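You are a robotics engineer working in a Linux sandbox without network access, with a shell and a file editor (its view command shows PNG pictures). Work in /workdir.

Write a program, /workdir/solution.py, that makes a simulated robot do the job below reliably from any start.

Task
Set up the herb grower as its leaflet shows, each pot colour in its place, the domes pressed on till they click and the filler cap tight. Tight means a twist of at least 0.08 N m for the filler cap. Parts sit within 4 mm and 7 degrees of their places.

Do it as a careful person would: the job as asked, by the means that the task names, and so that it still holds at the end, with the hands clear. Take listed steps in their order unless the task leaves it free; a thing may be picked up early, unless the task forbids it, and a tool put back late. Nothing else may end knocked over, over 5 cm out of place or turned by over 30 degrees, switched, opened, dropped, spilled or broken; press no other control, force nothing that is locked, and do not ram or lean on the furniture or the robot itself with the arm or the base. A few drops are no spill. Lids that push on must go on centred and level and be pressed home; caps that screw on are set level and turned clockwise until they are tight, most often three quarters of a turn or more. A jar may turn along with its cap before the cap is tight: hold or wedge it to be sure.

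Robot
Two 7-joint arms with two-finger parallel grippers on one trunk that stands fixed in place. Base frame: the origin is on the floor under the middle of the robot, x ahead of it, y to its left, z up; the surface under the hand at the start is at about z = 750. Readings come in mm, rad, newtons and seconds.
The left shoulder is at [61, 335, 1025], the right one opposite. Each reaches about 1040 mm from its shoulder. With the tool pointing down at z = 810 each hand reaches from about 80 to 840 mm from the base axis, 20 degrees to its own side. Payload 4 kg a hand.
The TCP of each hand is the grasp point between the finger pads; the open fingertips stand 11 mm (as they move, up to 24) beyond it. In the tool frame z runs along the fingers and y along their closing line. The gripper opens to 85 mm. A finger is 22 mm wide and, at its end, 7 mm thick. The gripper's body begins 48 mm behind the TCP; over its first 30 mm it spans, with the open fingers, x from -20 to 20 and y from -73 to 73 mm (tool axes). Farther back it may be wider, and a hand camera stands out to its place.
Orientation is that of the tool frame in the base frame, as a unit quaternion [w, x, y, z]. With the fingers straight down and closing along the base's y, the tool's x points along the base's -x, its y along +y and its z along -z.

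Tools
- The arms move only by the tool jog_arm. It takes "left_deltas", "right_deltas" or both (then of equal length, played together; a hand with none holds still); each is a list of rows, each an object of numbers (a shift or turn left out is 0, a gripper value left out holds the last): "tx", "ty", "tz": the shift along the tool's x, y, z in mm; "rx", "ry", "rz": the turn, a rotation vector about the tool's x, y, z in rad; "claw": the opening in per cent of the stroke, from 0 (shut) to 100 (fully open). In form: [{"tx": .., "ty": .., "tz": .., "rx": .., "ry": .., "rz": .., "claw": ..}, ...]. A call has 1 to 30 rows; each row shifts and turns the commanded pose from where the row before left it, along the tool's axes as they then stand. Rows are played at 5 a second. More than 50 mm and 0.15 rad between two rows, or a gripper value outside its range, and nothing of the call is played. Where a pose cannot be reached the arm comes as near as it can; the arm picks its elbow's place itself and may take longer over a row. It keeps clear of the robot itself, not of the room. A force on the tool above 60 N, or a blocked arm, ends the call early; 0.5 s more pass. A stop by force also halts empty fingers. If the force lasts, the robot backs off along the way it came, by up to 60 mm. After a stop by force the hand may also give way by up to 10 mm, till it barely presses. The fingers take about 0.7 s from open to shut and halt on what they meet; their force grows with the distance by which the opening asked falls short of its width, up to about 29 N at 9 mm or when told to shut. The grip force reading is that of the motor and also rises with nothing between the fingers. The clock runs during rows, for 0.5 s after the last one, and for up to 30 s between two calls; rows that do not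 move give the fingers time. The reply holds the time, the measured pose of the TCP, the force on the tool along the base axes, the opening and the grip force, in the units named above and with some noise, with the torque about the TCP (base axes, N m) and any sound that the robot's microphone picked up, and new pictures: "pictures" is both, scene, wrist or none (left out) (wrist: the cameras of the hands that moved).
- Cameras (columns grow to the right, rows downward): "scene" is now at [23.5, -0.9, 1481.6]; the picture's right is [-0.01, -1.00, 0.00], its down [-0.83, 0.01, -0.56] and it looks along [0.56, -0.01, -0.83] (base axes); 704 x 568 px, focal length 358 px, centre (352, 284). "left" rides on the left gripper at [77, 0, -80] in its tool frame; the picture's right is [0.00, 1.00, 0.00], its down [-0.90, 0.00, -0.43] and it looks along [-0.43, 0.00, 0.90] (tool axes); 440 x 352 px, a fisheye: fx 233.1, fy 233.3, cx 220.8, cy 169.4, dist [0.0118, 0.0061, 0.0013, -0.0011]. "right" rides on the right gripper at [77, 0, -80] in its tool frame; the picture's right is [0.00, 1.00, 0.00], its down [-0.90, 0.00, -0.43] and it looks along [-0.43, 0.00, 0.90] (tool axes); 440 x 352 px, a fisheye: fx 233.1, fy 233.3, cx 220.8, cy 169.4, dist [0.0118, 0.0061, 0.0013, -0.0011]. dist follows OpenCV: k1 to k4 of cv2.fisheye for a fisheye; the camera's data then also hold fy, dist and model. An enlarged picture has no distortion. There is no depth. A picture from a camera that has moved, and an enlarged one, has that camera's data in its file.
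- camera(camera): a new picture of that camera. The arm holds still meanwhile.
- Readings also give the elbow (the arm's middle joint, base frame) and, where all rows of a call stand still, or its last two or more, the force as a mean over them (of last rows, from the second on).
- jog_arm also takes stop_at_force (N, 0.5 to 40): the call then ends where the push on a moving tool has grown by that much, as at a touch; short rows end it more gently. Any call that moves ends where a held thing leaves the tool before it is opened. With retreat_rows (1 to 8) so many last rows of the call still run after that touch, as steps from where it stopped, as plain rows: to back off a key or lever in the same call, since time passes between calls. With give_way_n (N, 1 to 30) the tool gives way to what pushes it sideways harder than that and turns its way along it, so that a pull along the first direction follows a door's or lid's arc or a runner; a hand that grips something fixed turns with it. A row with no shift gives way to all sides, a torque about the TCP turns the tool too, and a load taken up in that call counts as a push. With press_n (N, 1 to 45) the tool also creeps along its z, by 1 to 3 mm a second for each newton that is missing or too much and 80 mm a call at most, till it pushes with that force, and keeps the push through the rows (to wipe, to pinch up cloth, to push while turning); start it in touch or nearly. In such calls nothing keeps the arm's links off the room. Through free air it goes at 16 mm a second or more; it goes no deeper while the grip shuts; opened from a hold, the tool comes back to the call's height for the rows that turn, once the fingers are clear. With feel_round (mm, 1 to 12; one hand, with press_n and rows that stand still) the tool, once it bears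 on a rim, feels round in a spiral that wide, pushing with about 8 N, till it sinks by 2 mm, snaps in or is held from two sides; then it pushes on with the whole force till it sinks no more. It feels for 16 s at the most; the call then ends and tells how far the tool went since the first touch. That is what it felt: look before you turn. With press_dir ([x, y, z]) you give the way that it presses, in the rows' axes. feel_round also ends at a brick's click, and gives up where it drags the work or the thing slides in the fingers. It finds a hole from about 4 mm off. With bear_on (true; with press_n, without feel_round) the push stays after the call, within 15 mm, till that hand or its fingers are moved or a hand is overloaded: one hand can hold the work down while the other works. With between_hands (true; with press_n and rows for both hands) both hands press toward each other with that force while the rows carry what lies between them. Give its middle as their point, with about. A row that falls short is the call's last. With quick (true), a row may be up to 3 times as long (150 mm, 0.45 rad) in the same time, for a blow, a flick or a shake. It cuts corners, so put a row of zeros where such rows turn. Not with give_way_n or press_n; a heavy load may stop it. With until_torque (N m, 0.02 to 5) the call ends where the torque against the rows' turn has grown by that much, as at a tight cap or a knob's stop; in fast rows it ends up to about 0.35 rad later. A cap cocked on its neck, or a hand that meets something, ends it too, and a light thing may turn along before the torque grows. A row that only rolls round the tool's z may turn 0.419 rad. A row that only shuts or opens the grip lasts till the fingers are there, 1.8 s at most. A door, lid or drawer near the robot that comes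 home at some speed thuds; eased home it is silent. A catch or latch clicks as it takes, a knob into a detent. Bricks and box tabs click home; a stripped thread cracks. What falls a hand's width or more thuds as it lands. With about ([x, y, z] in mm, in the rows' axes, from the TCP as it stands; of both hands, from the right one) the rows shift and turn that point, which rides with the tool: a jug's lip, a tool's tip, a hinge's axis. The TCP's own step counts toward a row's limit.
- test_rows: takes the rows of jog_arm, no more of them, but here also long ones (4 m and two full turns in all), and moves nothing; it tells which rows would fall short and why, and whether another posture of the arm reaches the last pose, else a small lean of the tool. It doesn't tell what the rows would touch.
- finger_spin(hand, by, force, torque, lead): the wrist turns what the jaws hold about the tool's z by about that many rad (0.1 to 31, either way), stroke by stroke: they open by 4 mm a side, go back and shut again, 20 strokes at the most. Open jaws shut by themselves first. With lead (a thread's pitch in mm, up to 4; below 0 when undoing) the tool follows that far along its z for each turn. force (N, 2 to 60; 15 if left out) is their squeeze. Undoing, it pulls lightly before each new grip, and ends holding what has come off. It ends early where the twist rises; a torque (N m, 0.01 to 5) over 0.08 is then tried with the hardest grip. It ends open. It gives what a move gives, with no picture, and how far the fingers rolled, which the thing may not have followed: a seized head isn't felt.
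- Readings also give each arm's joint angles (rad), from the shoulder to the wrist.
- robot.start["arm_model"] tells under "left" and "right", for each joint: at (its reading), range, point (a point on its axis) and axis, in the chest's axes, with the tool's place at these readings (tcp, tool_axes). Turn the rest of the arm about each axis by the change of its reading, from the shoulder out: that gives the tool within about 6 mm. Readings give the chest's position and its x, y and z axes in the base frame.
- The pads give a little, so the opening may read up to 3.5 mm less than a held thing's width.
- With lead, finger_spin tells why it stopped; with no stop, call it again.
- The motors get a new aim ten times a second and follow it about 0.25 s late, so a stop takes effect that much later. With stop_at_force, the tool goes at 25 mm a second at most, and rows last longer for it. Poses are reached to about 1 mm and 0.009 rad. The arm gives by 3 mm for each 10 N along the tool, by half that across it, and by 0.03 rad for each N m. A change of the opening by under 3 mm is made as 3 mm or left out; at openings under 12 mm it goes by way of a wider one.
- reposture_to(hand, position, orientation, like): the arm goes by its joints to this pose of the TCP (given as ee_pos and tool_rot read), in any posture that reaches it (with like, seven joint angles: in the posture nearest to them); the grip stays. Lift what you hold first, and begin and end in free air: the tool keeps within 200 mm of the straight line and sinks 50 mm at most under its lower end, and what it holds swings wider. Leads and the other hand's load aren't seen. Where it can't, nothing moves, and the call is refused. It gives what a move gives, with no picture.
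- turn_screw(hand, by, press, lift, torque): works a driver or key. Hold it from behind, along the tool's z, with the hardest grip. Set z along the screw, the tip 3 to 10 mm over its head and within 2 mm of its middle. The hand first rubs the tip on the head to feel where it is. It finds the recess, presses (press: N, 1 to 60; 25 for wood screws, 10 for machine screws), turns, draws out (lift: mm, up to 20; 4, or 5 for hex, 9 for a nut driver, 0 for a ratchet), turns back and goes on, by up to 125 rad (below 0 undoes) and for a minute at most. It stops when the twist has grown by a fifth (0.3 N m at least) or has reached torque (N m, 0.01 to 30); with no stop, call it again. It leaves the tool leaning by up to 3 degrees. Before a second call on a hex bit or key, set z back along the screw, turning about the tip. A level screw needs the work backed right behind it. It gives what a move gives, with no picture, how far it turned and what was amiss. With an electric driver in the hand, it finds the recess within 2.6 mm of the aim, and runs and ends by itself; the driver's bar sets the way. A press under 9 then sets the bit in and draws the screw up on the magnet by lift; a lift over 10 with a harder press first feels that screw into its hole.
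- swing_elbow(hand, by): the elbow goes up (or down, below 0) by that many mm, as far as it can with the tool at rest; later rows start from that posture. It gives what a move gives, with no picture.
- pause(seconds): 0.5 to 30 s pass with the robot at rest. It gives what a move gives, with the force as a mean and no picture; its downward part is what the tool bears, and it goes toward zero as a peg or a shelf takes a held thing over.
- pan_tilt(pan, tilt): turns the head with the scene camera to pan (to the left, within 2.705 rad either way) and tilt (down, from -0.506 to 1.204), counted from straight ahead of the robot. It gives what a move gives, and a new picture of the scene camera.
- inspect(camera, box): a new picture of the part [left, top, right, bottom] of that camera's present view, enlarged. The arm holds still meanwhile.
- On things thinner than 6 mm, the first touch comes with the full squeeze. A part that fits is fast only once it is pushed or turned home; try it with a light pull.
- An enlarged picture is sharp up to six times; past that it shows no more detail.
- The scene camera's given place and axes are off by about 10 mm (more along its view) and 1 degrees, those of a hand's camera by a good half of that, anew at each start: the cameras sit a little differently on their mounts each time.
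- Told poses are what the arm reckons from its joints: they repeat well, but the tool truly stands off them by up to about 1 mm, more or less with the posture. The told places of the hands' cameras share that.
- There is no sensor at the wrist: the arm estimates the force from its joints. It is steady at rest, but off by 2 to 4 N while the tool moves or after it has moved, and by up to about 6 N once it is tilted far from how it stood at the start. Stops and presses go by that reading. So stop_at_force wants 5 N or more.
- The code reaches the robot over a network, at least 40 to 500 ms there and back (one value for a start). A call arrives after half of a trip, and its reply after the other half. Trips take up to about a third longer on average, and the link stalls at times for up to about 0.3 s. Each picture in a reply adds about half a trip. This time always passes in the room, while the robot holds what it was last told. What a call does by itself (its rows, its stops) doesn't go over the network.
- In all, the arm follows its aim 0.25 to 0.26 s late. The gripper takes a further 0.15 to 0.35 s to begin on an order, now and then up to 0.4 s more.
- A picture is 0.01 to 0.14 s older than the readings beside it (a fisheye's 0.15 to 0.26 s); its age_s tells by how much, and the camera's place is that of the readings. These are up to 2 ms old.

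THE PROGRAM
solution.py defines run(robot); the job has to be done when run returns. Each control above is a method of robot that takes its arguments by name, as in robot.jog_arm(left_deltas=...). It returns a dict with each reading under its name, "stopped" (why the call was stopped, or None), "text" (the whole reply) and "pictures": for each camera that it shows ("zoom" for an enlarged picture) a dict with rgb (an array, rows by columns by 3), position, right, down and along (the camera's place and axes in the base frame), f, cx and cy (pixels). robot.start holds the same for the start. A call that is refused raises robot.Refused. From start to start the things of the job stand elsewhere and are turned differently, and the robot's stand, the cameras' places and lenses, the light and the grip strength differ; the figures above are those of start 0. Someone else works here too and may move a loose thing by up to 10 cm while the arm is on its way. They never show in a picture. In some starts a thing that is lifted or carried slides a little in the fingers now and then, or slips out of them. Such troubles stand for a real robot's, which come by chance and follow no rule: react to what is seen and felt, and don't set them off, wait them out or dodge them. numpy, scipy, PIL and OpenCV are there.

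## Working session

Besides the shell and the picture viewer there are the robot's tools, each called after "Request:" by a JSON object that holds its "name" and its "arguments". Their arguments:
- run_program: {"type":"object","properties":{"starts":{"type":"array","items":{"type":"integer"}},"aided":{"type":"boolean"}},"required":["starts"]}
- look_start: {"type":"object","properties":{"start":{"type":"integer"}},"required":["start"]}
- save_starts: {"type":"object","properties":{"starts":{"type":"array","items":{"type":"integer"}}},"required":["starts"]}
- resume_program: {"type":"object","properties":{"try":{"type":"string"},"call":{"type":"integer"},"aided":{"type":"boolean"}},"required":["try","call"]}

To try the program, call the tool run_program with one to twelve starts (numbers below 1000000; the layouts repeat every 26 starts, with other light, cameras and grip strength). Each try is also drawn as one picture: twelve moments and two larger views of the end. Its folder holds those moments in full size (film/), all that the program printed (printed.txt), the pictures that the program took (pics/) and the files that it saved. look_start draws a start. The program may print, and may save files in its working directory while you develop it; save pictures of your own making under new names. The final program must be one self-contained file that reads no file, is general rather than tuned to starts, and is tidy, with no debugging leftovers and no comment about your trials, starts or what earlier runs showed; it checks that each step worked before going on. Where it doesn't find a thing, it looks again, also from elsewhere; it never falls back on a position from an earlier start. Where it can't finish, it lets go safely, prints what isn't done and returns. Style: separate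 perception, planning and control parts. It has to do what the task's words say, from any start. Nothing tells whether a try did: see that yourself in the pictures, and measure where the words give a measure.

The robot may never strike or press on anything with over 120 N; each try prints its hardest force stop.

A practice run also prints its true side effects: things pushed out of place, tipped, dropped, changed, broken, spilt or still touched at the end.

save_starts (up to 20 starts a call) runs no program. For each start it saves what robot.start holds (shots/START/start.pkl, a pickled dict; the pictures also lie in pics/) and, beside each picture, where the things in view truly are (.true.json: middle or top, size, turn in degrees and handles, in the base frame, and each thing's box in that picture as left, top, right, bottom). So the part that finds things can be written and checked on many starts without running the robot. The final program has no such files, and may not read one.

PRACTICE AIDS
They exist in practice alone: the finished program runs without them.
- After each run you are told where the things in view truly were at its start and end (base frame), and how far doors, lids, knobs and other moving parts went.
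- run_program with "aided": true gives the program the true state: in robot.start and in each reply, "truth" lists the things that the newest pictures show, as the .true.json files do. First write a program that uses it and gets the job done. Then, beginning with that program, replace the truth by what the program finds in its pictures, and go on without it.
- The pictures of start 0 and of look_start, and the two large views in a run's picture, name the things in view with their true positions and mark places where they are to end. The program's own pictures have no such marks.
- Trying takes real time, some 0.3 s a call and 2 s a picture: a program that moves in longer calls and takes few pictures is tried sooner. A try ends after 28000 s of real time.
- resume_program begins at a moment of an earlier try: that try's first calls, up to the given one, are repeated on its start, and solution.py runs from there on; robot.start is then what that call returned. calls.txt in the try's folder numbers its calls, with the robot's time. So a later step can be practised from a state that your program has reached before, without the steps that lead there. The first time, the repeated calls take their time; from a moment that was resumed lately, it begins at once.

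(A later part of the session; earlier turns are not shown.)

Request:
{"name": "run_program", "arguments": {"starts": [116,117,118,119,120,121,122,123,124,125,126,127], "aided": true}}

```text
start 116: the program ran to its end; ended at 505 s after 274 calls; force stops 0; side effects: none; picture: runs/026_start116/film.png
truly, at the start (base frame, mm): pot deck middle [547.0, 248.0, 765.0], turned -83.0 degrees; green net pot middle [850.0, 290.0, 776.0], turned 41.0 degrees; seedling plug middle [414.0, -112.0, 777.0], turned -137.0 degrees; purple net pot middle [789.0, 429.0, 776.0], turned -24.0 degrees; seedling plug middle [705.0, 9.0, 777.0], turned -118.0 degrees; yellow net pot middle [720.0, 92.0, 776.0], turned 20.0 degrees; seedling plug middle [670.0, -472.0, 777.0], turned 26.0 degrees; yellow net pot middle [711.0, 271.0, 776.0], turned -42.0 degrees; seedling plug middle [326.0, -192.0, 777.0], turned 46.0 degrees; green net pot middle [742.0, 179.0, 776.0], turned -84.0 degrees; seedling plug middle [593.0, -377.0, 777.0], turned 39.0 degrees; level float middle [426.0, -280.0, 790.0], turned 63.0 degrees; lamp pole middle [521.0, 425.0, 756.0], turned -84.0 degrees; grow lamp middle [732.0, -331.0, 766.0], turned 180.0 degrees; grow dome middle [628.0, -216.0, 768.0], turned 143.0 degrees; grow dome middle [774.0, -449.0, 768.0], turned -107.0 degrees
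truly, at the end (base frame, mm): pot deck middle [565.0, -40.0, 827.0], turned -90.0 degrees; green net pot middle [850.0, 290.0, 776.0], turned 41.0 degrees; seedling plug middle [414.0, -112.0, 777.0], turned -137.0 degrees; purple net pot middle [600.0, -40.0, 810.0], turned -52.0 degrees; seedling plug middle [704.0, 8.0, 777.0], turned -109.0 degrees; yellow net pot middle [677.0, -22.0, 768.0], turned 29.0 degrees; seedling plug middle [670.0, -472.0, 777.0], turned 26.0 degrees; yellow net pot middle [600.0, -115.0, 810.0], turned -84.0 degrees; seedling plug middle [326.0, -192.0, 777.0], turned 46.0 degrees; green net pot middle [599.0, 35.0, 810.0], turned -98.0 degrees; seedling plug middle [593.0, -377.0, 777.0], turned 39.0 degrees; level float middle [426.0, -280.0, 790.0], turned 63.0 degrees; lamp pole middle [521.0, 425.0, 756.0], turned -84.0 degrees; grow lamp middle [732.0, -331.0, 766.0], turned 180.0 degrees; grow dome middle [628.0, -216.0, 768.0], turned 143.0 degrees; grow dome middle [774.0, -449.0, 768.0], turned -107.0 degrees
203 Looking again: the yellow pot left the fingers.
216 The yellow pot is not where it was.
281 Starting this step anew: no grasp on a yellow pot is free.
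378 Starting this step anew: no grasp on a yellow pot is free.
483 Giving up: no grasp on a yellow pot is free.
505 Not in place: yellow pot, green pot, plug, plug, plug, plug, plug, dome, dome, dome, dome, dome, filler cap, level float, lamp pole, lamp.

start 117: the program ran to its end; ended at 1422 s after 701 calls; force stops 0; side effects: none; picture: runs/026_start117/film.png
truly, at the start (base frame, mm): pot deck middle [601.0, 288.0, 765.0], turned -92.0 degrees; green net pot middle [849.0, 433.0, 776.0], turned -30.0 degrees; seedling plug middle [499.0, -147.0, 761.0], turned 1.0 degrees; purple net pot middle [745.0, 283.0, 776.0], turned 112.0 degrees; seedling plug middle [335.0, -73.0, 777.0], turned -135.0 degrees; yellow net pot middle [391.0, 98.0, 776.0], turned 40.0 degrees; seedling plug middle [732.0, -79.0, 777.0], turned -109.0 degrees; yellow net pot middle [441.0, 204.0, 776.0], turned 20.0 degrees; seedling plug middle [814.0, -450.0, 777.0], turned -156.0 degrees; green net pot middle [733.0, 188.0, 776.0], turned 30.0 degrees; seedling plug middle [604.0, -210.0, 777.0], turned -166.0 degrees; level float middle [706.0, -453.0, 790.0], turned -167.0 degrees; lamp pole middle [443.0, 470.0, 756.0], turned -94.0 degrees; grow lamp middle [706.0, -254.0, 766.0], turned -91.0 degrees; grow dome middle [716.0, 103.0, 768.0], turned -31.0 degrees; grow dome middle [406.0, -29.0, 768.0], turned -31.0 degrees
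truly, at the end (base frame, mm): pot deck middle [569.0, 10.0, 827.0], turned -94.0 degrees; green net pot middle [535.0, -27.0, 810.0], turned -126.0 degrees; seedling plug middle [599.0, -65.0, 815.0], turned 43.0 degrees; purple net pot middle [604.0, 9.0, 810.0], turned 78.0 degrees; seedling plug middle [540.0, 50.0, 815.0], turned -118.0 degrees; yellow net pot middle [539.0, 51.0, 810.0], turned 30.0 degrees; seedling plug middle [607.0, 82.0, 815.0], turned -88.0 degrees; yellow net pot middle [599.0, -66.0, 810.0], turned -2.0 degrees; seedling plug middle [534.0, -27.0, 815.0], turned -99.0 degrees; green net pot middle [607.0, 83.0, 810.0], turned 12.0 degrees; seedling plug middle [603.0, 10.0, 815.0], turned -145.0 degrees; level float middle [531.0, 109.0, 815.0], turned 47.0 degrees; lamp pole middle [653.0, 5.0, 875.0], turned -94.0 degrees; grow lamp middle [601.0, 8.0, 956.0], turned -94.0 degrees; grow dome middle [607.0, 83.0, 847.0], turned 12.0 degrees; grow dome middle [604.0, 9.0, 847.0], turned -48.0 degrees
229 The yellow pot is not where it was.
548 Looking again: the plug left the fingers.
1035 Looking again: the level float left the fingers.
1149 Putting the level float back: the place for the level float is not where it was.
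1286 Looking again: the lamp pole left the fingers.
1422 The herb grower is set up.

start 118: the program ran to its end; ended at 413 s after 197 calls; force stops 0; side effects: none; picture: runs/026_start118/film.png
truly, at the start (base frame, mm): pot deck middle [512.0, 296.0, 765.0], turned -81.0 degrees; green net pot middle [634.0, 527.0, 776.0], turned 166.0 degrees; seedling plug middle [420.0, 5.0, 777.0], turned 142.0 degrees; purple net pot middle [781.0, 309.0, 776.0], turned -5.0 degrees; seedling plug middle [717.0, -389.0, 777.0], turned 0.0 degrees; yellow net pot middle [722.0, 32.0, 776.0], turned 56.0 degrees; seedling plug middle [816.0, -247.0, 777.0], turned -33.0 degrees; yellow net pot middle [436.0, 551.0, 776.0], turned 24.0 degrees; seedling plug middle [834.0, -322.0, 777.0], turned -116.0 degrees; green net pot middle [681.0, 283.0, 776.0], turned 167.0 degrees; seedling plug middle [553.0, -430.0, 761.0], turned -93.0 degrees; level float middle [637.0, -463.0, 790.0], turned 166.0 degrees; lamp pole middle [560.0, 460.0, 756.0], turned -90.0 degrees; grow lamp middle [656.0, -243.0, 766.0], turned 77.0 degrees; grow dome middle [427.0, -74.0, 768.0], turned -130.0 degrees; grow dome middle [603.0, -398.0, 768.0], turned -113.0 degrees
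truly, at the end (base frame, mm): pot deck middle [444.0, 122.0, 799.0], turned -97.0 degrees; green net pot middle [634.0, 527.0, 776.0], turned 166.0 degrees; seedling plug middle [465.0, 31.0, 761.0], turned -125.0 degrees; purple net pot middle [781.0, 309.0, 776.0], turned -5.0 degrees; seedling plug middle [717.0, -389.0, 777.0], turned 0.0 degrees; yellow net pot middle [722.0, 32.0, 776.0], turned 56.0 degrees; seedling plug middle [816.0, -247.0, 777.0], turned -33.0 degrees; yellow net pot middle [436.0, 551.0, 776.0], turned 24.0 degrees; seedling plug middle [834.0, -322.0, 777.0], turned -116.0 degrees; green net pot middle [681.0, 283.0, 776.0], turned 167.0 degrees; seedling plug middle [553.0, -430.0, 761.0], turned -93.0 degrees; level float middle [637.0, -463.0, 790.0], turned 166.0 degrees; lamp pole middle [560.0, 460.0, 756.0], turned -90.0 degrees; grow lamp middle [656.0, -243.0, 766.0], turned 77.0 degrees; grow dome middle [701.0, -88.0, 768.0], turned 148.0 degrees; grow dome middle [427.0, -74.0, 768.0], turned -130.0 degrees
123 The pot deck is not where it was.
160 Looking again: the pot deck left the fingers.
278 Starting this step anew: no pot deck is in sight.
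395 Giving up: no pot deck is in sight.
413 Not in place: pot deck, green pot, purple pot, yellow pot, yellow pot, green pot, plug, plug, plug, plug, plug, dome, dome, dome, dome, dome, filler cap, level float, lamp pole, lamp.

start 119: the program ran to its end; ended at 1305 s after 693 calls; force stops 0; side effects: none; picture: runs/026_start119/film.png
truly, at the start (base frame, mm): pot deck middle [487.0, 362.0, 765.0], turned -25.0 degrees; green net pot middle [867.0, 365.0, 776.0], turned -145.0 degrees; seedling plug middle [388.0, -10.0, 777.0], turned 2.0 degrees; purple net pot middle [716.0, 494.0, 776.0], turned 113.0 degrees; seedling plug middle [426.0, 61.0, 777.0], turned -179.0 degrees; yellow net pot middle [720.0, 79.0, 776.0], turned -105.0 degrees; seedling plug middle [580.0, -197.0, 777.0], turned -77.0 degrees; yellow net pot middle [553.0, 568.0, 776.0], turned 103.0 degrees; seedling plug middle [711.0, -71.0, 777.0], turned 60.0 degrees; green net pot middle [687.0, 277.0, 776.0], turned 101.0 degrees; seedling plug middle [547.0, -279.0, 777.0], turned 109.0 degrees; level float middle [597.0, -378.0, 790.0], turned 21.0 degrees; lamp pole middle [537.0, 510.0, 756.0], turned -92.0 degrees; grow lamp middle [685.0, -196.0, 766.0], turned -85.0 degrees; grow dome middle [578.0, -100.0, 768.0], turned -81.0 degrees; grow dome middle [823.0, -436.0, 768.0], turned -30.0 degrees
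truly, at the end (base frame, mm): pot deck middle [565.0, 61.0, 827.0], turned -90.0 degrees; green net pot middle [532.0, 22.0, 810.0], turned 125.0 degrees; seedling plug middle [533.0, 101.0, 815.0], turned 64.0 degrees; purple net pot middle [599.0, 62.0, 810.0], turned 76.0 degrees; seedling plug middle [598.0, 137.0, 815.0], turned -171.0 degrees; yellow net pot middle [599.0, -14.0, 810.0], turned -138.0 degrees; seedling plug middle [599.0, -14.0, 815.0], turned -56.0 degrees; yellow net pot middle [533.0, 102.0, 810.0], turned 45.0 degrees; seedling plug middle [599.0, 61.0, 815.0], turned 39.0 degrees; green net pot middle [598.0, 136.0, 810.0], turned 100.0 degrees; seedling plug middle [532.0, 22.0, 815.0], turned 137.0 degrees; level float middle [521.0, 157.0, 815.0], turned 86.0 degrees; lamp pole middle [650.0, 60.0, 875.0], turned 90.0 degrees; grow lamp middle [584.0, -197.0, 776.0], turned -84.0 degrees; grow dome middle [599.0, 62.0, 847.0], turned -120.0 degrees; grow dome middle [532.0, 22.0, 847.0], turned 41.0 degrees
119 The pot deck is not where it was.
441 Looking again: the plug left the fingers.
884 Looking again: the level float left the fingers.
1109 Looking again: the lamp left the fingers.
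1198 Starting this step anew: no lamp is in sight.
1292 Giving up: no lamp is in sight.
1304 Not in place: lamp.

start 120: the program ran to its end; ended at 324 s after 185 calls; force stops 0; side effects: none; picture: runs/026_start120/film.png
truly, at the start (base frame, mm): pot deck middle [594.0, 291.0, 765.0], turned 81.0 degrees; green net pot middle [842.0, 286.0, 776.0], turned -96.0 degrees; seedling plug middle [493.0, -169.0, 777.0], turned 65.0 degrees; purple net pot middle [923.0, 381.0, 776.0], turned 65.0 degrees; seedling plug middle [432.0, -480.0, 777.0], turned 46.0 degrees; yellow net pot middle [740.0, 173.0, 776.0], turned -175.0 degrees; seedling plug middle [451.0, -428.0, 777.0], turned -112.0 degrees; yellow net pot middle [811.0, 518.0, 776.0], turned 88.0 degrees; seedling plug middle [630.0, -303.0, 777.0], turned -139.0 degrees; green net pot middle [840.0, 394.0, 776.0], turned 137.0 degrees; seedling plug middle [624.0, -202.0, 777.0], turned 82.0 degrees; level float middle [689.0, -457.0, 790.0], turned 70.0 degrees; lamp pole middle [559.0, 497.0, 756.0], turned -85.0 degrees; grow lamp middle [732.0, -230.0, 766.0], turned -88.0 degrees; grow dome middle [437.0, 115.0, 768.0], turned -131.0 degrees; grow dome middle [749.0, 70.0, 768.0], turned 0.0 degrees
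truly, at the end (base frame, mm): pot deck middle [632.0, 200.0, 798.0], turned 11.0 degrees; green net pot middle [842.0, 286.0, 776.0], turned -96.0 degrees; seedling plug middle [493.0, -169.0, 777.0], turned 65.0 degrees; purple net pot middle [923.0, 381.0, 776.0], turned 65.0 degrees; seedling plug middle [432.0, -480.0, 777.0], turned 46.0 degrees; yellow net pot middle [763.0, 101.0, 776.0], turned 124.0 degrees; seedling plug middle [451.0, -428.0, 777.0], turned -112.0 degrees; yellow net pot middle [811.0, 518.0, 776.0], turned 88.0 degrees; seedling plug middle [630.0, -303.0, 777.0], turned -139.0 degrees; green net pot middle [840.0, 394.0, 776.0], turned 137.0 degrees; seedling plug middle [624.0, -202.0, 777.0], turned 82.0 degrees; level float middle [689.0, -457.0, 790.0], turned 70.0 degrees; lamp pole middle [559.0, 497.0, 756.0], turned -85.0 degrees; grow lamp middle [732.0, -230.0, 766.0], turned -88.0 degrees; grow dome middle [437.0, 115.0, 768.0], turned -131.0 degrees; grow dome middle [749.0, 67.0, 768.0], turned -2.0 degrees
111 Looking again: the pot deck left the fingers.
207 Starting this step anew: no pot deck is in sight.
311 Giving up: no pot deck is in sight.
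324 Not in place: pot deck, green pot, purple pot, yellow pot, yellow pot, green pot, plug, plug, plug, plug, plug, dome, dome, dome, dome, dome, filler cap, level float, lamp pole, lamp.

start 121: the program ran to its end; ended at 1166 s after 677 calls; force stops 0; side effects: none; picture: runs/026_start121/film.png
truly, at the start (base frame, mm): pot deck middle [470.0, 294.0, 765.0], turned 134.0 degrees; green net pot middle [921.0, 356.0, 776.0], turned 29.0 degrees; seedling plug middle [630.0, -390.0, 777.0], turned 99.0 degrees; purple net pot middle [598.0, 526.0, 776.0], turned 161.0 degrees; seedling plug middle [564.0, -353.0, 761.0], turned 172.0 degrees; yellow net pot middle [739.0, 440.0, 776.0], turned -137.0 degrees; seedling plug middle [428.0, -413.0, 777.0], turned -94.0 degrees; yellow net pot middle [694.0, 284.0, 776.0], turned 169.0 degrees; seedling plug middle [691.0, -383.0, 777.0], turned -167.0 degrees; green net pot middle [728.0, 9.0, 776.0], turned 119.0 degrees; seedling plug middle [449.0, -502.0, 777.0], turned -122.0 degrees; level float middle [577.0, -455.0, 790.0], turned 86.0 degrees; lamp pole middle [530.0, 465.0, 756.0], turned -86.0 degrees; grow lamp middle [694.0, -255.0, 766.0], turned -90.0 degrees; grow dome middle [411.0, -35.0, 768.0], turned 99.0 degrees; grow dome middle [848.0, -310.0, 768.0], turned -28.0 degrees
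truly, at the end (base frame, mm): pot deck middle [565.0, 10.0, 827.0], turned -91.0 degrees; green net pot middle [534.0, -28.0, 810.0], turned 11.0 degrees; seedling plug middle [601.0, 10.0, 815.0], turned 119.0 degrees; purple net pot middle [600.0, 10.0, 810.0], turned 114.0 degrees; seedling plug middle [600.0, 85.0, 815.0], turned -82.0 degrees; yellow net pot middle [599.0, -65.0, 810.0], turned 175.0 degrees; seedling plug middle [536.0, 50.0, 815.0], turned -31.0 degrees; yellow net pot middle [534.0, 51.0, 810.0], turned 102.0 degrees; seedling plug middle [600.0, -66.0, 815.0], turned -143.0 degrees; green net pot middle [601.0, 85.0, 810.0], turned 117.0 degrees; seedling plug middle [533.0, -28.0, 815.0], turned -111.0 degrees; level float middle [523.0, 106.0, 815.0], turned 130.0 degrees; lamp pole middle [649.0, 9.0, 875.0], turned 89.0 degrees; grow lamp middle [596.0, 10.0, 956.0], turned -91.0 degrees; grow dome middle [601.0, 85.0, 847.0], turned 117.0 degrees; grow dome middle [534.0, -28.0, 847.0], turned 51.0 degrees
106 The pot deck is not where it was.
314 Looking again: the green pot left the fingers.
348 Putting the green pot back: reposture_to was refused: it found no way there; nothing moved.
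862 Looking again: the filler cap left the fingers.
1130 Looking again: the lamp left the fingers.
1166 The herb grower is set up.

start 122: the program ran to its end; ended at 324 s after 185 calls; force stops 0; side effects: none; picture: runs/026_start122/film.png
truly, at the start (base frame, mm): pot deck middle [536.0, 294.0, 765.0], turned 16.0 degrees; green net pot middle [728.0, 351.0, 776.0], turned -126.0 degrees; seedling plug middle [406.0, 99.0, 777.0], turned -23.0 degrees; purple net pot middle [489.0, 493.0, 776.0], turned 96.0 degrees; seedling plug middle [345.0, -238.0, 777.0], turned 82.0 degrees; yellow net pot middle [710.0, 19.0, 776.0], turned 129.0 degrees; seedling plug middle [382.0, -317.0, 777.0], turned -94.0 degrees; yellow net pot middle [618.0, 535.0, 776.0], turned 32.0 degrees; seedling plug middle [443.0, -442.0, 777.0], turned 161.0 degrees; green net pot middle [734.0, 170.0, 776.0], turned 60.0 degrees; seedling plug middle [464.0, -491.0, 777.0], turned -107.0 degrees; level float middle [585.0, -450.0, 790.0], turned 171.0 degrees; lamp pole middle [639.0, 470.0, 756.0], turned -86.0 degrees; grow lamp middle [708.0, -269.0, 766.0], turned -91.0 degrees; grow dome middle [589.0, -159.0, 768.0], turned 141.0 degrees; grow dome middle [731.0, -121.0, 768.0], turned 122.0 degrees
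truly, at the end (base frame, mm): pot deck middle [590.0, 111.0, 832.0], turned -55.0 degrees; green net pot middle [728.0, 351.0, 776.0], turned -126.0 degrees; seedling plug middle [406.0, 99.0, 777.0], turned -23.0 degrees; purple net pot middle [489.0, 493.0, 776.0], turned 96.0 degrees; seedling plug middle [345.0, -238.0, 777.0], turned 82.0 degrees; yellow net pot middle [710.0, 19.0, 776.0], turned 129.0 degrees; seedling plug middle [382.0, -317.0, 777.0], turned -94.0 degrees; yellow net pot middle [618.0, 535.0, 776.0], turned 32.0 degrees; seedling plug middle [443.0, -442.0, 777.0], turned 161.0 degrees; green net pot middle [734.0, 170.0, 776.0], turned 60.0 degrees; seedling plug middle [464.0, -491.0, 777.0], turned -107.0 degrees; level float middle [585.0, -450.0, 790.0], turned 171.0 degrees; lamp pole middle [639.0, 470.0, 756.0], turned -86.0 degrees; grow lamp middle [708.0, -269.0, 766.0], turned -91.0 degrees; grow dome middle [589.0, -159.0, 768.0], turned 141.0 degrees; grow dome middle [731.0, -121.0, 768.0], turned 122.0 degrees
113 Looking again: the pot deck left the fingers.
211 Starting this step anew: no pot deck is in sight.
309 Giving up: no pot deck is in sight.
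324 Not in place: pot deck, green pot, purple pot, yellow pot, yellow pot, green pot, plug, plug, plug, plug, plug, dome, dome, dome, dome, dome, filler cap, level float, lamp pole, lamp.

start 123: the program ran to its end; ended at 1455 s after 784 calls; force stops 0; side effects: none; picture: runs/026_start123/film.png
truly, at the start (base frame, mm): pot deck middle [487.0, 267.0, 765.0], turned 169.0 degrees; green net pot middle [770.0, 258.0, 776.0], turned 20.0 degrees; seedling plug middle [431.0, 90.0, 777.0], turned 139.0 degrees; purple net pot middle [685.0, 269.0, 776.0], turned -77.0 degrees; seedling plug middle [651.0, -247.0, 777.0], turned 81.0 degrees; yellow net pot middle [898.0, 235.0, 776.0], turned -136.0 degrees; seedling plug middle [480.0, -169.0, 777.0], turned -72.0 degrees; yellow net pot middle [773.0, 423.0, 776.0], turned 150.0 degrees; seedling plug middle [887.0, -376.0, 777.0], turned -40.0 degrees; green net pot middle [737.0, 167.0, 776.0], turned -20.0 degrees; seedling plug middle [629.0, -496.0, 777.0], turned 112.0 degrees; level float middle [481.0, -556.0, 790.0], turned 119.0 degrees; lamp pole middle [536.0, 431.0, 756.0], turned -84.0 degrees; grow lamp middle [751.0, -295.0, 766.0], turned -87.0 degrees; grow dome middle [351.0, -158.0, 768.0], turned -125.0 degrees; grow dome middle [361.0, -303.0, 768.0], turned 104.0 degrees
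truly, at the end (base frame, mm): pot deck middle [616.0, -37.0, 827.0], turned -92.0 degrees; green net pot middle [583.0, -76.0, 810.0], turned -44.0 degrees; seedling plug middle [655.0, 38.0, 815.0], turned 163.0 degrees; purple net pot middle [650.0, -37.0, 810.0], turned -94.0 degrees; seedling plug middle [650.0, -37.0, 815.0], turned 80.0 degrees; yellow net pot middle [648.0, -113.0, 810.0], turned -177.0 degrees; seedling plug middle [649.0, -113.0, 815.0], turned 15.0 degrees; yellow net pot middle [585.0, 4.0, 810.0], turned 90.0 degrees; seedling plug middle [584.0, 3.0, 815.0], turned 42.0 degrees; green net pot middle [653.0, 38.0, 810.0], turned -20.0 degrees; seedling plug middle [585.0, -75.0, 815.0], turned 132.0 degrees; level float middle [575.0, 61.0, 815.0], turned 177.0 degrees; lamp pole middle [699.0, -40.0, 875.0], turned 88.0 degrees; grow lamp middle [647.0, -38.0, 956.0], turned -92.0 degrees; grow dome middle [650.0, -37.0, 847.0], turned 132.0 degrees; grow dome middle [585.0, 4.0, 847.0], turned 128.0 degrees
363 Looking again: the plug left the fingers.
560 Looking again: the dome left the fingers.
833 Putting the dome back: the dome does not go in.
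1337 Looking again: the lamp pole left the fingers.
1408 Looking again: the lamp left the fingers.
1455 The herb grower is set up.

start 124: the program ran to its end; ended at 701 s after 340 calls; force stops 0; side effects: none; picture: runs/026_start124/film.png
truly, at the start (base frame, mm): pot deck middle [566.0, 233.0, 765.0], turned 157.0 degrees; green net pot middle [662.0, 398.0, 776.0], turned 2.0 degrees; seedling plug middle [610.0, -439.0, 777.0], turned 85.0 degrees; purple net pot middle [540.0, 460.0, 776.0], turned -108.0 degrees; seedling plug middle [396.0, -325.0, 777.0], turned -150.0 degrees; yellow net pot middle [805.0, 253.0, 776.0], turned 61.0 degrees; seedling plug middle [559.0, -436.0, 777.0], turned -160.0 degrees; yellow net pot middle [875.0, 349.0, 776.0], turned -5.0 degrees; seedling plug middle [525.0, -519.0, 761.0], turned 25.0 degrees; green net pot middle [706.0, -7.0, 776.0], turned 62.0 degrees; seedling plug middle [511.0, -181.0, 779.0], turned -60.0 degrees; level float middle [693.0, -502.0, 790.0], turned 89.0 degrees; lamp pole middle [522.0, 398.0, 756.0], turned -92.0 degrees; grow lamp middle [694.0, -305.0, 766.0], turned -90.0 degrees; grow dome middle [301.0, -402.0, 768.0], turned 63.0 degrees; grow dome middle [442.0, 64.0, 768.0], turned -34.0 degrees
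truly, at the end (base frame, mm): pot deck middle [566.0, -40.0, 827.0], turned -90.0 degrees; green net pot middle [662.0, 398.0, 776.0], turned 2.0 degrees; seedling plug middle [610.0, -439.0, 777.0], turned 85.0 degrees; purple net pot middle [606.0, 40.0, 847.0], turned -117.0 degrees; seedling plug middle [396.0, -325.0, 777.0], turned -150.0 degrees; yellow net pot middle [805.0, 253.0, 776.0], turned 61.0 degrees; seedling plug middle [559.0, -436.0, 777.0], turned -160.0 degrees; yellow net pot middle [875.0, 349.0, 776.0], turned -5.0 degrees; seedling plug middle [525.0, -519.0, 761.0], turned 25.0 degrees; green net pot middle [601.0, 35.0, 810.0], turned 75.0 degrees; seedling plug middle [511.0, -181.0, 779.0], turned -60.0 degrees; level float middle [693.0, -502.0, 790.0], turned 89.0 degrees; lamp pole middle [522.0, 398.0, 756.0], turned -92.0 degrees; grow lamp middle [694.0, -305.0, 766.0], turned -90.0 degrees; grow dome middle [301.0, -402.0, 768.0], turned 63.0 degrees; grow dome middle [442.0, 64.0, 768.0], turned -34.0 degrees
199 Looking again: the purple pot left the fingers.
459 Starting this step anew: no grasp on a purple pot is free.
570 Starting this step anew: no grasp on a purple pot is free.
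682 Giving up: no grasp on a purple pot is free.
701 Not in place: purple pot, yellow pot, yellow pot, green pot, plug, plug, plug, plug, plug, dome, dome, dome, dome, dome, filler cap, level float, lamp pole, lamp.

start 125: the program ran to its end; ended at 1081 s after 609 calls; force stops 0; side effects: none; picture: runs/026_start125/film.png
truly, at the start (base frame, mm): pot deck middle [541.0, 286.0, 765.0], turned 31.0 degrees; green net pot middle [481.0, 495.0, 776.0], turned -82.0 degrees; seedling plug middle [613.0, -227.0, 777.0], turned -149.0 degrees; purple net pot middle [688.0, 536.0, 776.0], turned 31.0 degrees; seedling plug middle [612.0, -305.0, 777.0], turned -119.0 degrees; yellow net pot middle [946.0, 339.0, 776.0], turned 67.0 degrees; seedling plug middle [698.0, -407.0, 777.0], turned 119.0 degrees; yellow net pot middle [769.0, 282.0, 776.0], turned -27.0 degrees; seedling plug middle [524.0, -163.0, 761.0], turned 11.0 degrees; green net pot middle [846.0, 319.0, 776.0], turned 105.0 degrees; seedling plug middle [659.0, -183.0, 777.0], turned 176.0 degrees; level float middle [488.0, -120.0, 790.0], turned 168.0 degrees; lamp pole middle [631.0, 449.0, 756.0], turned -92.0 degrees; grow lamp middle [811.0, -292.0, 766.0], turned -178.0 degrees; grow dome middle [451.0, 105.0, 768.0], turned -4.0 degrees; grow dome middle [616.0, -410.0, 768.0], turned -149.0 degrees
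truly, at the end (base frame, mm): pot deck middle [613.0, 9.0, 827.0], turned -90.0 degrees; green net pot middle [581.0, -31.0, 810.0], turned -143.0 degrees; seedling plug middle [649.0, 11.0, 815.0], turned -130.0 degrees; purple net pot middle [648.0, 10.0, 810.0], turned -15.0 degrees; seedling plug middle [650.0, -65.0, 815.0], turned -107.0 degrees; yellow net pot middle [582.0, 47.0, 810.0], turned 46.0 degrees; seedling plug middle [581.0, -31.0, 815.0], turned 157.0 degrees; yellow net pot middle [649.0, -65.0, 810.0], turned -75.0 degrees; seedling plug middle [581.0, 48.0, 815.0], turned 31.0 degrees; green net pot middle [648.0, 84.0, 810.0], turned 76.0 degrees; seedling plug middle [649.0, 84.0, 815.0], turned -167.0 degrees; level float middle [569.0, 105.0, 815.0], turned -177.0 degrees; lamp pole middle [697.0, 9.0, 875.0], turned 90.0 degrees; grow lamp middle [645.0, 9.0, 956.0], turned -90.0 degrees; grow dome middle [648.0, 10.0, 847.0], turned -91.0 degrees; grow dome middle [648.0, 84.0, 847.0], turned 11.0 degrees
117 Looking again: the pot deck left the fingers.
256 Looking again: the yellow pot left the fingers.
697 Looking again: the dome left the fingers.
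768 The fingers missed the dome.
1081 The herb grower is set up.

start 126: the program ran to its end; ended at 698 s after 441 calls; force stops 0; side effects: none; picture: runs/026_start126/film.png
truly, at the start (base frame, mm): pot deck middle [437.0, 232.0, 765.0], turned -167.0 degrees; green net pot middle [666.0, 489.0, 776.0], turned 59.0 degrees; seedling plug middle [747.0, -73.0, 777.0], turned -128.0 degrees; purple net pot middle [616.0, 221.0, 776.0], turned 101.0 degrees; seedling plug middle [480.0, -7.0, 777.0], turned -164.0 degrees; yellow net pot middle [759.0, 213.0, 776.0], turned 134.0 degrees; seedling plug middle [483.0, -116.0, 777.0], turned 19.0 degrees; yellow net pot middle [473.0, 445.0, 776.0], turned -168.0 degrees; seedling plug middle [623.0, -400.0, 777.0], turned -88.0 degrees; green net pot middle [719.0, 346.0, 776.0], turned 143.0 degrees; seedling plug middle [370.0, -271.0, 777.0], turned -104.0 degrees; level float middle [382.0, -206.0, 790.0], turned 148.0 degrees; lamp pole middle [638.0, 416.0, 756.0], turned -93.0 degrees; grow lamp middle [788.0, -354.0, 766.0], turned 5.0 degrees; grow dome middle [634.0, -488.0, 768.0], turned -74.0 degrees; grow dome middle [764.0, -504.0, 768.0], turned -158.0 degrees
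truly, at the end (base frame, mm): pot deck middle [615.0, -40.0, 827.0], turned -90.0 degrees; green net pot middle [583.0, -80.0, 810.0], turned -17.0 degrees; seedling plug middle [650.0, 36.0, 815.0], turned -104.0 degrees; purple net pot middle [649.0, -40.0, 810.0], turned 100.0 degrees; seedling plug middle [650.0, -40.0, 815.0], turned -177.0 degrees; yellow net pot middle [648.0, -115.0, 810.0], turned 103.0 degrees; seedling plug middle [647.0, -115.0, 815.0], turned -1.0 degrees; yellow net pot middle [584.0, 0.0, 810.0], turned 147.0 degrees; seedling plug middle [628.0, -145.0, 836.0], turned -105.0 degrees; green net pot middle [650.0, 35.0, 810.0], turned 113.0 degrees; seedling plug middle [584.0, 1.0, 815.0], turned -69.0 degrees; level float middle [382.0, -206.0, 790.0], turned 148.0 degrees; lamp pole middle [638.0, 416.0, 756.0], turned -93.0 degrees; grow lamp middle [788.0, -354.0, 766.0], turned 5.0 degrees; grow dome middle [634.0, -488.0, 768.0], turned -74.0 degrees; grow dome middle [764.0, -504.0, 768.0], turned -158.0 degrees
411 Looking again: the plug left the fingers.
564 Starting this step anew: no plug is in sight.
688 Giving up: no plug is in sight.
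698 Not in place: plug, dome, dome, dome, dome, dome, filler cap, level float, lamp pole, lamp.

start 127: the program ran to its end; ended at 323 s after 185 calls; force stops 0; side effects: none; picture: runs/026_start127/film.png
truly, at the start (base frame, mm): pot deck middle [555.0, 295.0, 765.0], turned -90.0 degrees; green net pot middle [377.0, 151.0, 776.0], turned -147.0 degrees; seedling plug middle [731.0, -18.0, 777.0], turned -100.0 degrees; purple net pot middle [853.0, 289.0, 776.0], turned -82.0 degrees; seedling plug middle [569.0, -381.0, 777.0], turned 22.0 degrees; yellow net pot middle [706.0, 48.0, 776.0], turned 171.0 degrees; seedling plug middle [712.0, -121.0, 777.0], turned 120.0 degrees; yellow net pot middle [738.0, 210.0, 776.0], turned 13.0 degrees; seedling plug middle [381.0, -456.0, 777.0], turned -165.0 degrees; green net pot middle [658.0, 466.0, 776.0], turned 52.0 degrees; seedling plug middle [516.0, -288.0, 782.0], turned -167.0 degrees; level float middle [578.0, -430.0, 790.0], turned -165.0 degrees; lamp pole middle [514.0, 483.0, 756.0], turned -90.0 degrees; grow lamp middle [688.0, -276.0, 766.0], turned -91.0 degrees; grow dome middle [411.0, -231.0, 768.0], turned -44.0 degrees; grow dome middle [392.0, -51.0, 768.0], turned 14.0 degrees
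truly, at the end (base frame, mm): pot deck middle [525.0, 214.0, 802.0], turned -78.0 degrees; green net pot middle [377.0, 151.0, 776.0], turned -147.0 degrees; seedling plug middle [731.0, -18.0, 777.0], turned -100.0 degrees; purple net pot middle [853.0, 289.0, 776.0], turned -82.0 degrees; seedling plug middle [569.0, -381.0, 777.0], turned 22.0 degrees; yellow net pot middle [706.0, 48.0, 776.0], turned 171.0 degrees; seedling plug middle [712.0, -121.0, 777.0], turned 120.0 degrees; yellow net pot middle [738.0, 210.0, 776.0], turned 13.0 degrees; seedling plug middle [381.0, -456.0, 777.0], turned -165.0 degrees; green net pot middle [658.0, 466.0, 776.0], turned 52.0 degrees; seedling plug middle [516.0, -288.0, 782.0], turned -167.0 degrees; level float middle [578.0, -430.0, 790.0], turned -165.0 degrees; lamp pole middle [514.0, 483.0, 756.0], turned -90.0 degrees; grow lamp middle [688.0, -276.0, 766.0], turned -91.0 degrees; grow dome middle [411.0, -231.0, 768.0], turned -44.0 degrees; grow dome middle [392.0, -51.0, 768.0], turned 14.0 degrees
112 Looking again: the pot deck left the fingers.
214 Starting this step anew: no pot deck is in sight.
307 Giving up: no pot deck is in sight.
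323 Not in place: pot deck, green pot, purple pot, yellow pot, yellow pot, green pot, plug, plug, plug, plug, plug, dome, dome, dome, dome, dome, filler cap, level float, lamp pole, lamp.
```

```bash
cd /workdir && ls && wc -l dev/p*.py && cat mk.sh
```

```text
alltruth.py
col.py
dev
dev_v0
dev_v1
dev_v2
dev_v3
dev_v4
dev_v5
dev_v6
dev_v7
fr.sh
lg.sh
meas.py
meas2.py
mk.sh
mont.py
ovm.py
pics
res.sh
runs
shots
solution.py
start0
t1.py
t10.py
t11.py
t12.py
t13.py
t14.py
t15.py
t16.py
t17.py
t18.py
t19.py
t2.py
t20.py
t21.py
t22.py
t23.py
t24.py
t25.py
t26.py
t27.py
t28.py
t29.py
t3.py
t30.py
t31.py
t32.py
t33.py
t34.py
t35.py
t36.py
t37.py
t38.py
t4.py
t40.py
t41.py
t42.py
t43.py
t44.py
t45.py
t46.py
t47.py
t48.py
t49.py
t5.py
t50.py
t51.py
t52.py
t6.py
t7.py
t8.py
t9.py
tmp
   121 dev/p0_geometry.py
   280 dev/p1_kit.py
   785 dev/p2_perception.py
   364 dev/p3_planning.py
   184 dev/p4_control.py
   485 dev/p5_job.py
  2219 total
#!/bin/sh
# usage: mk.sh [final | extra.py]
cd /workdir
if [ "$1" = final ]; then cat dev/p[0-9]_*.py > solution.py; else cat dev/p[0-9]_*.py dev/hooks.py $1 > solution.py; fi
python3 -c "import ast;ast.parse(open('solution.py').read())" && wc -l solution.py
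```

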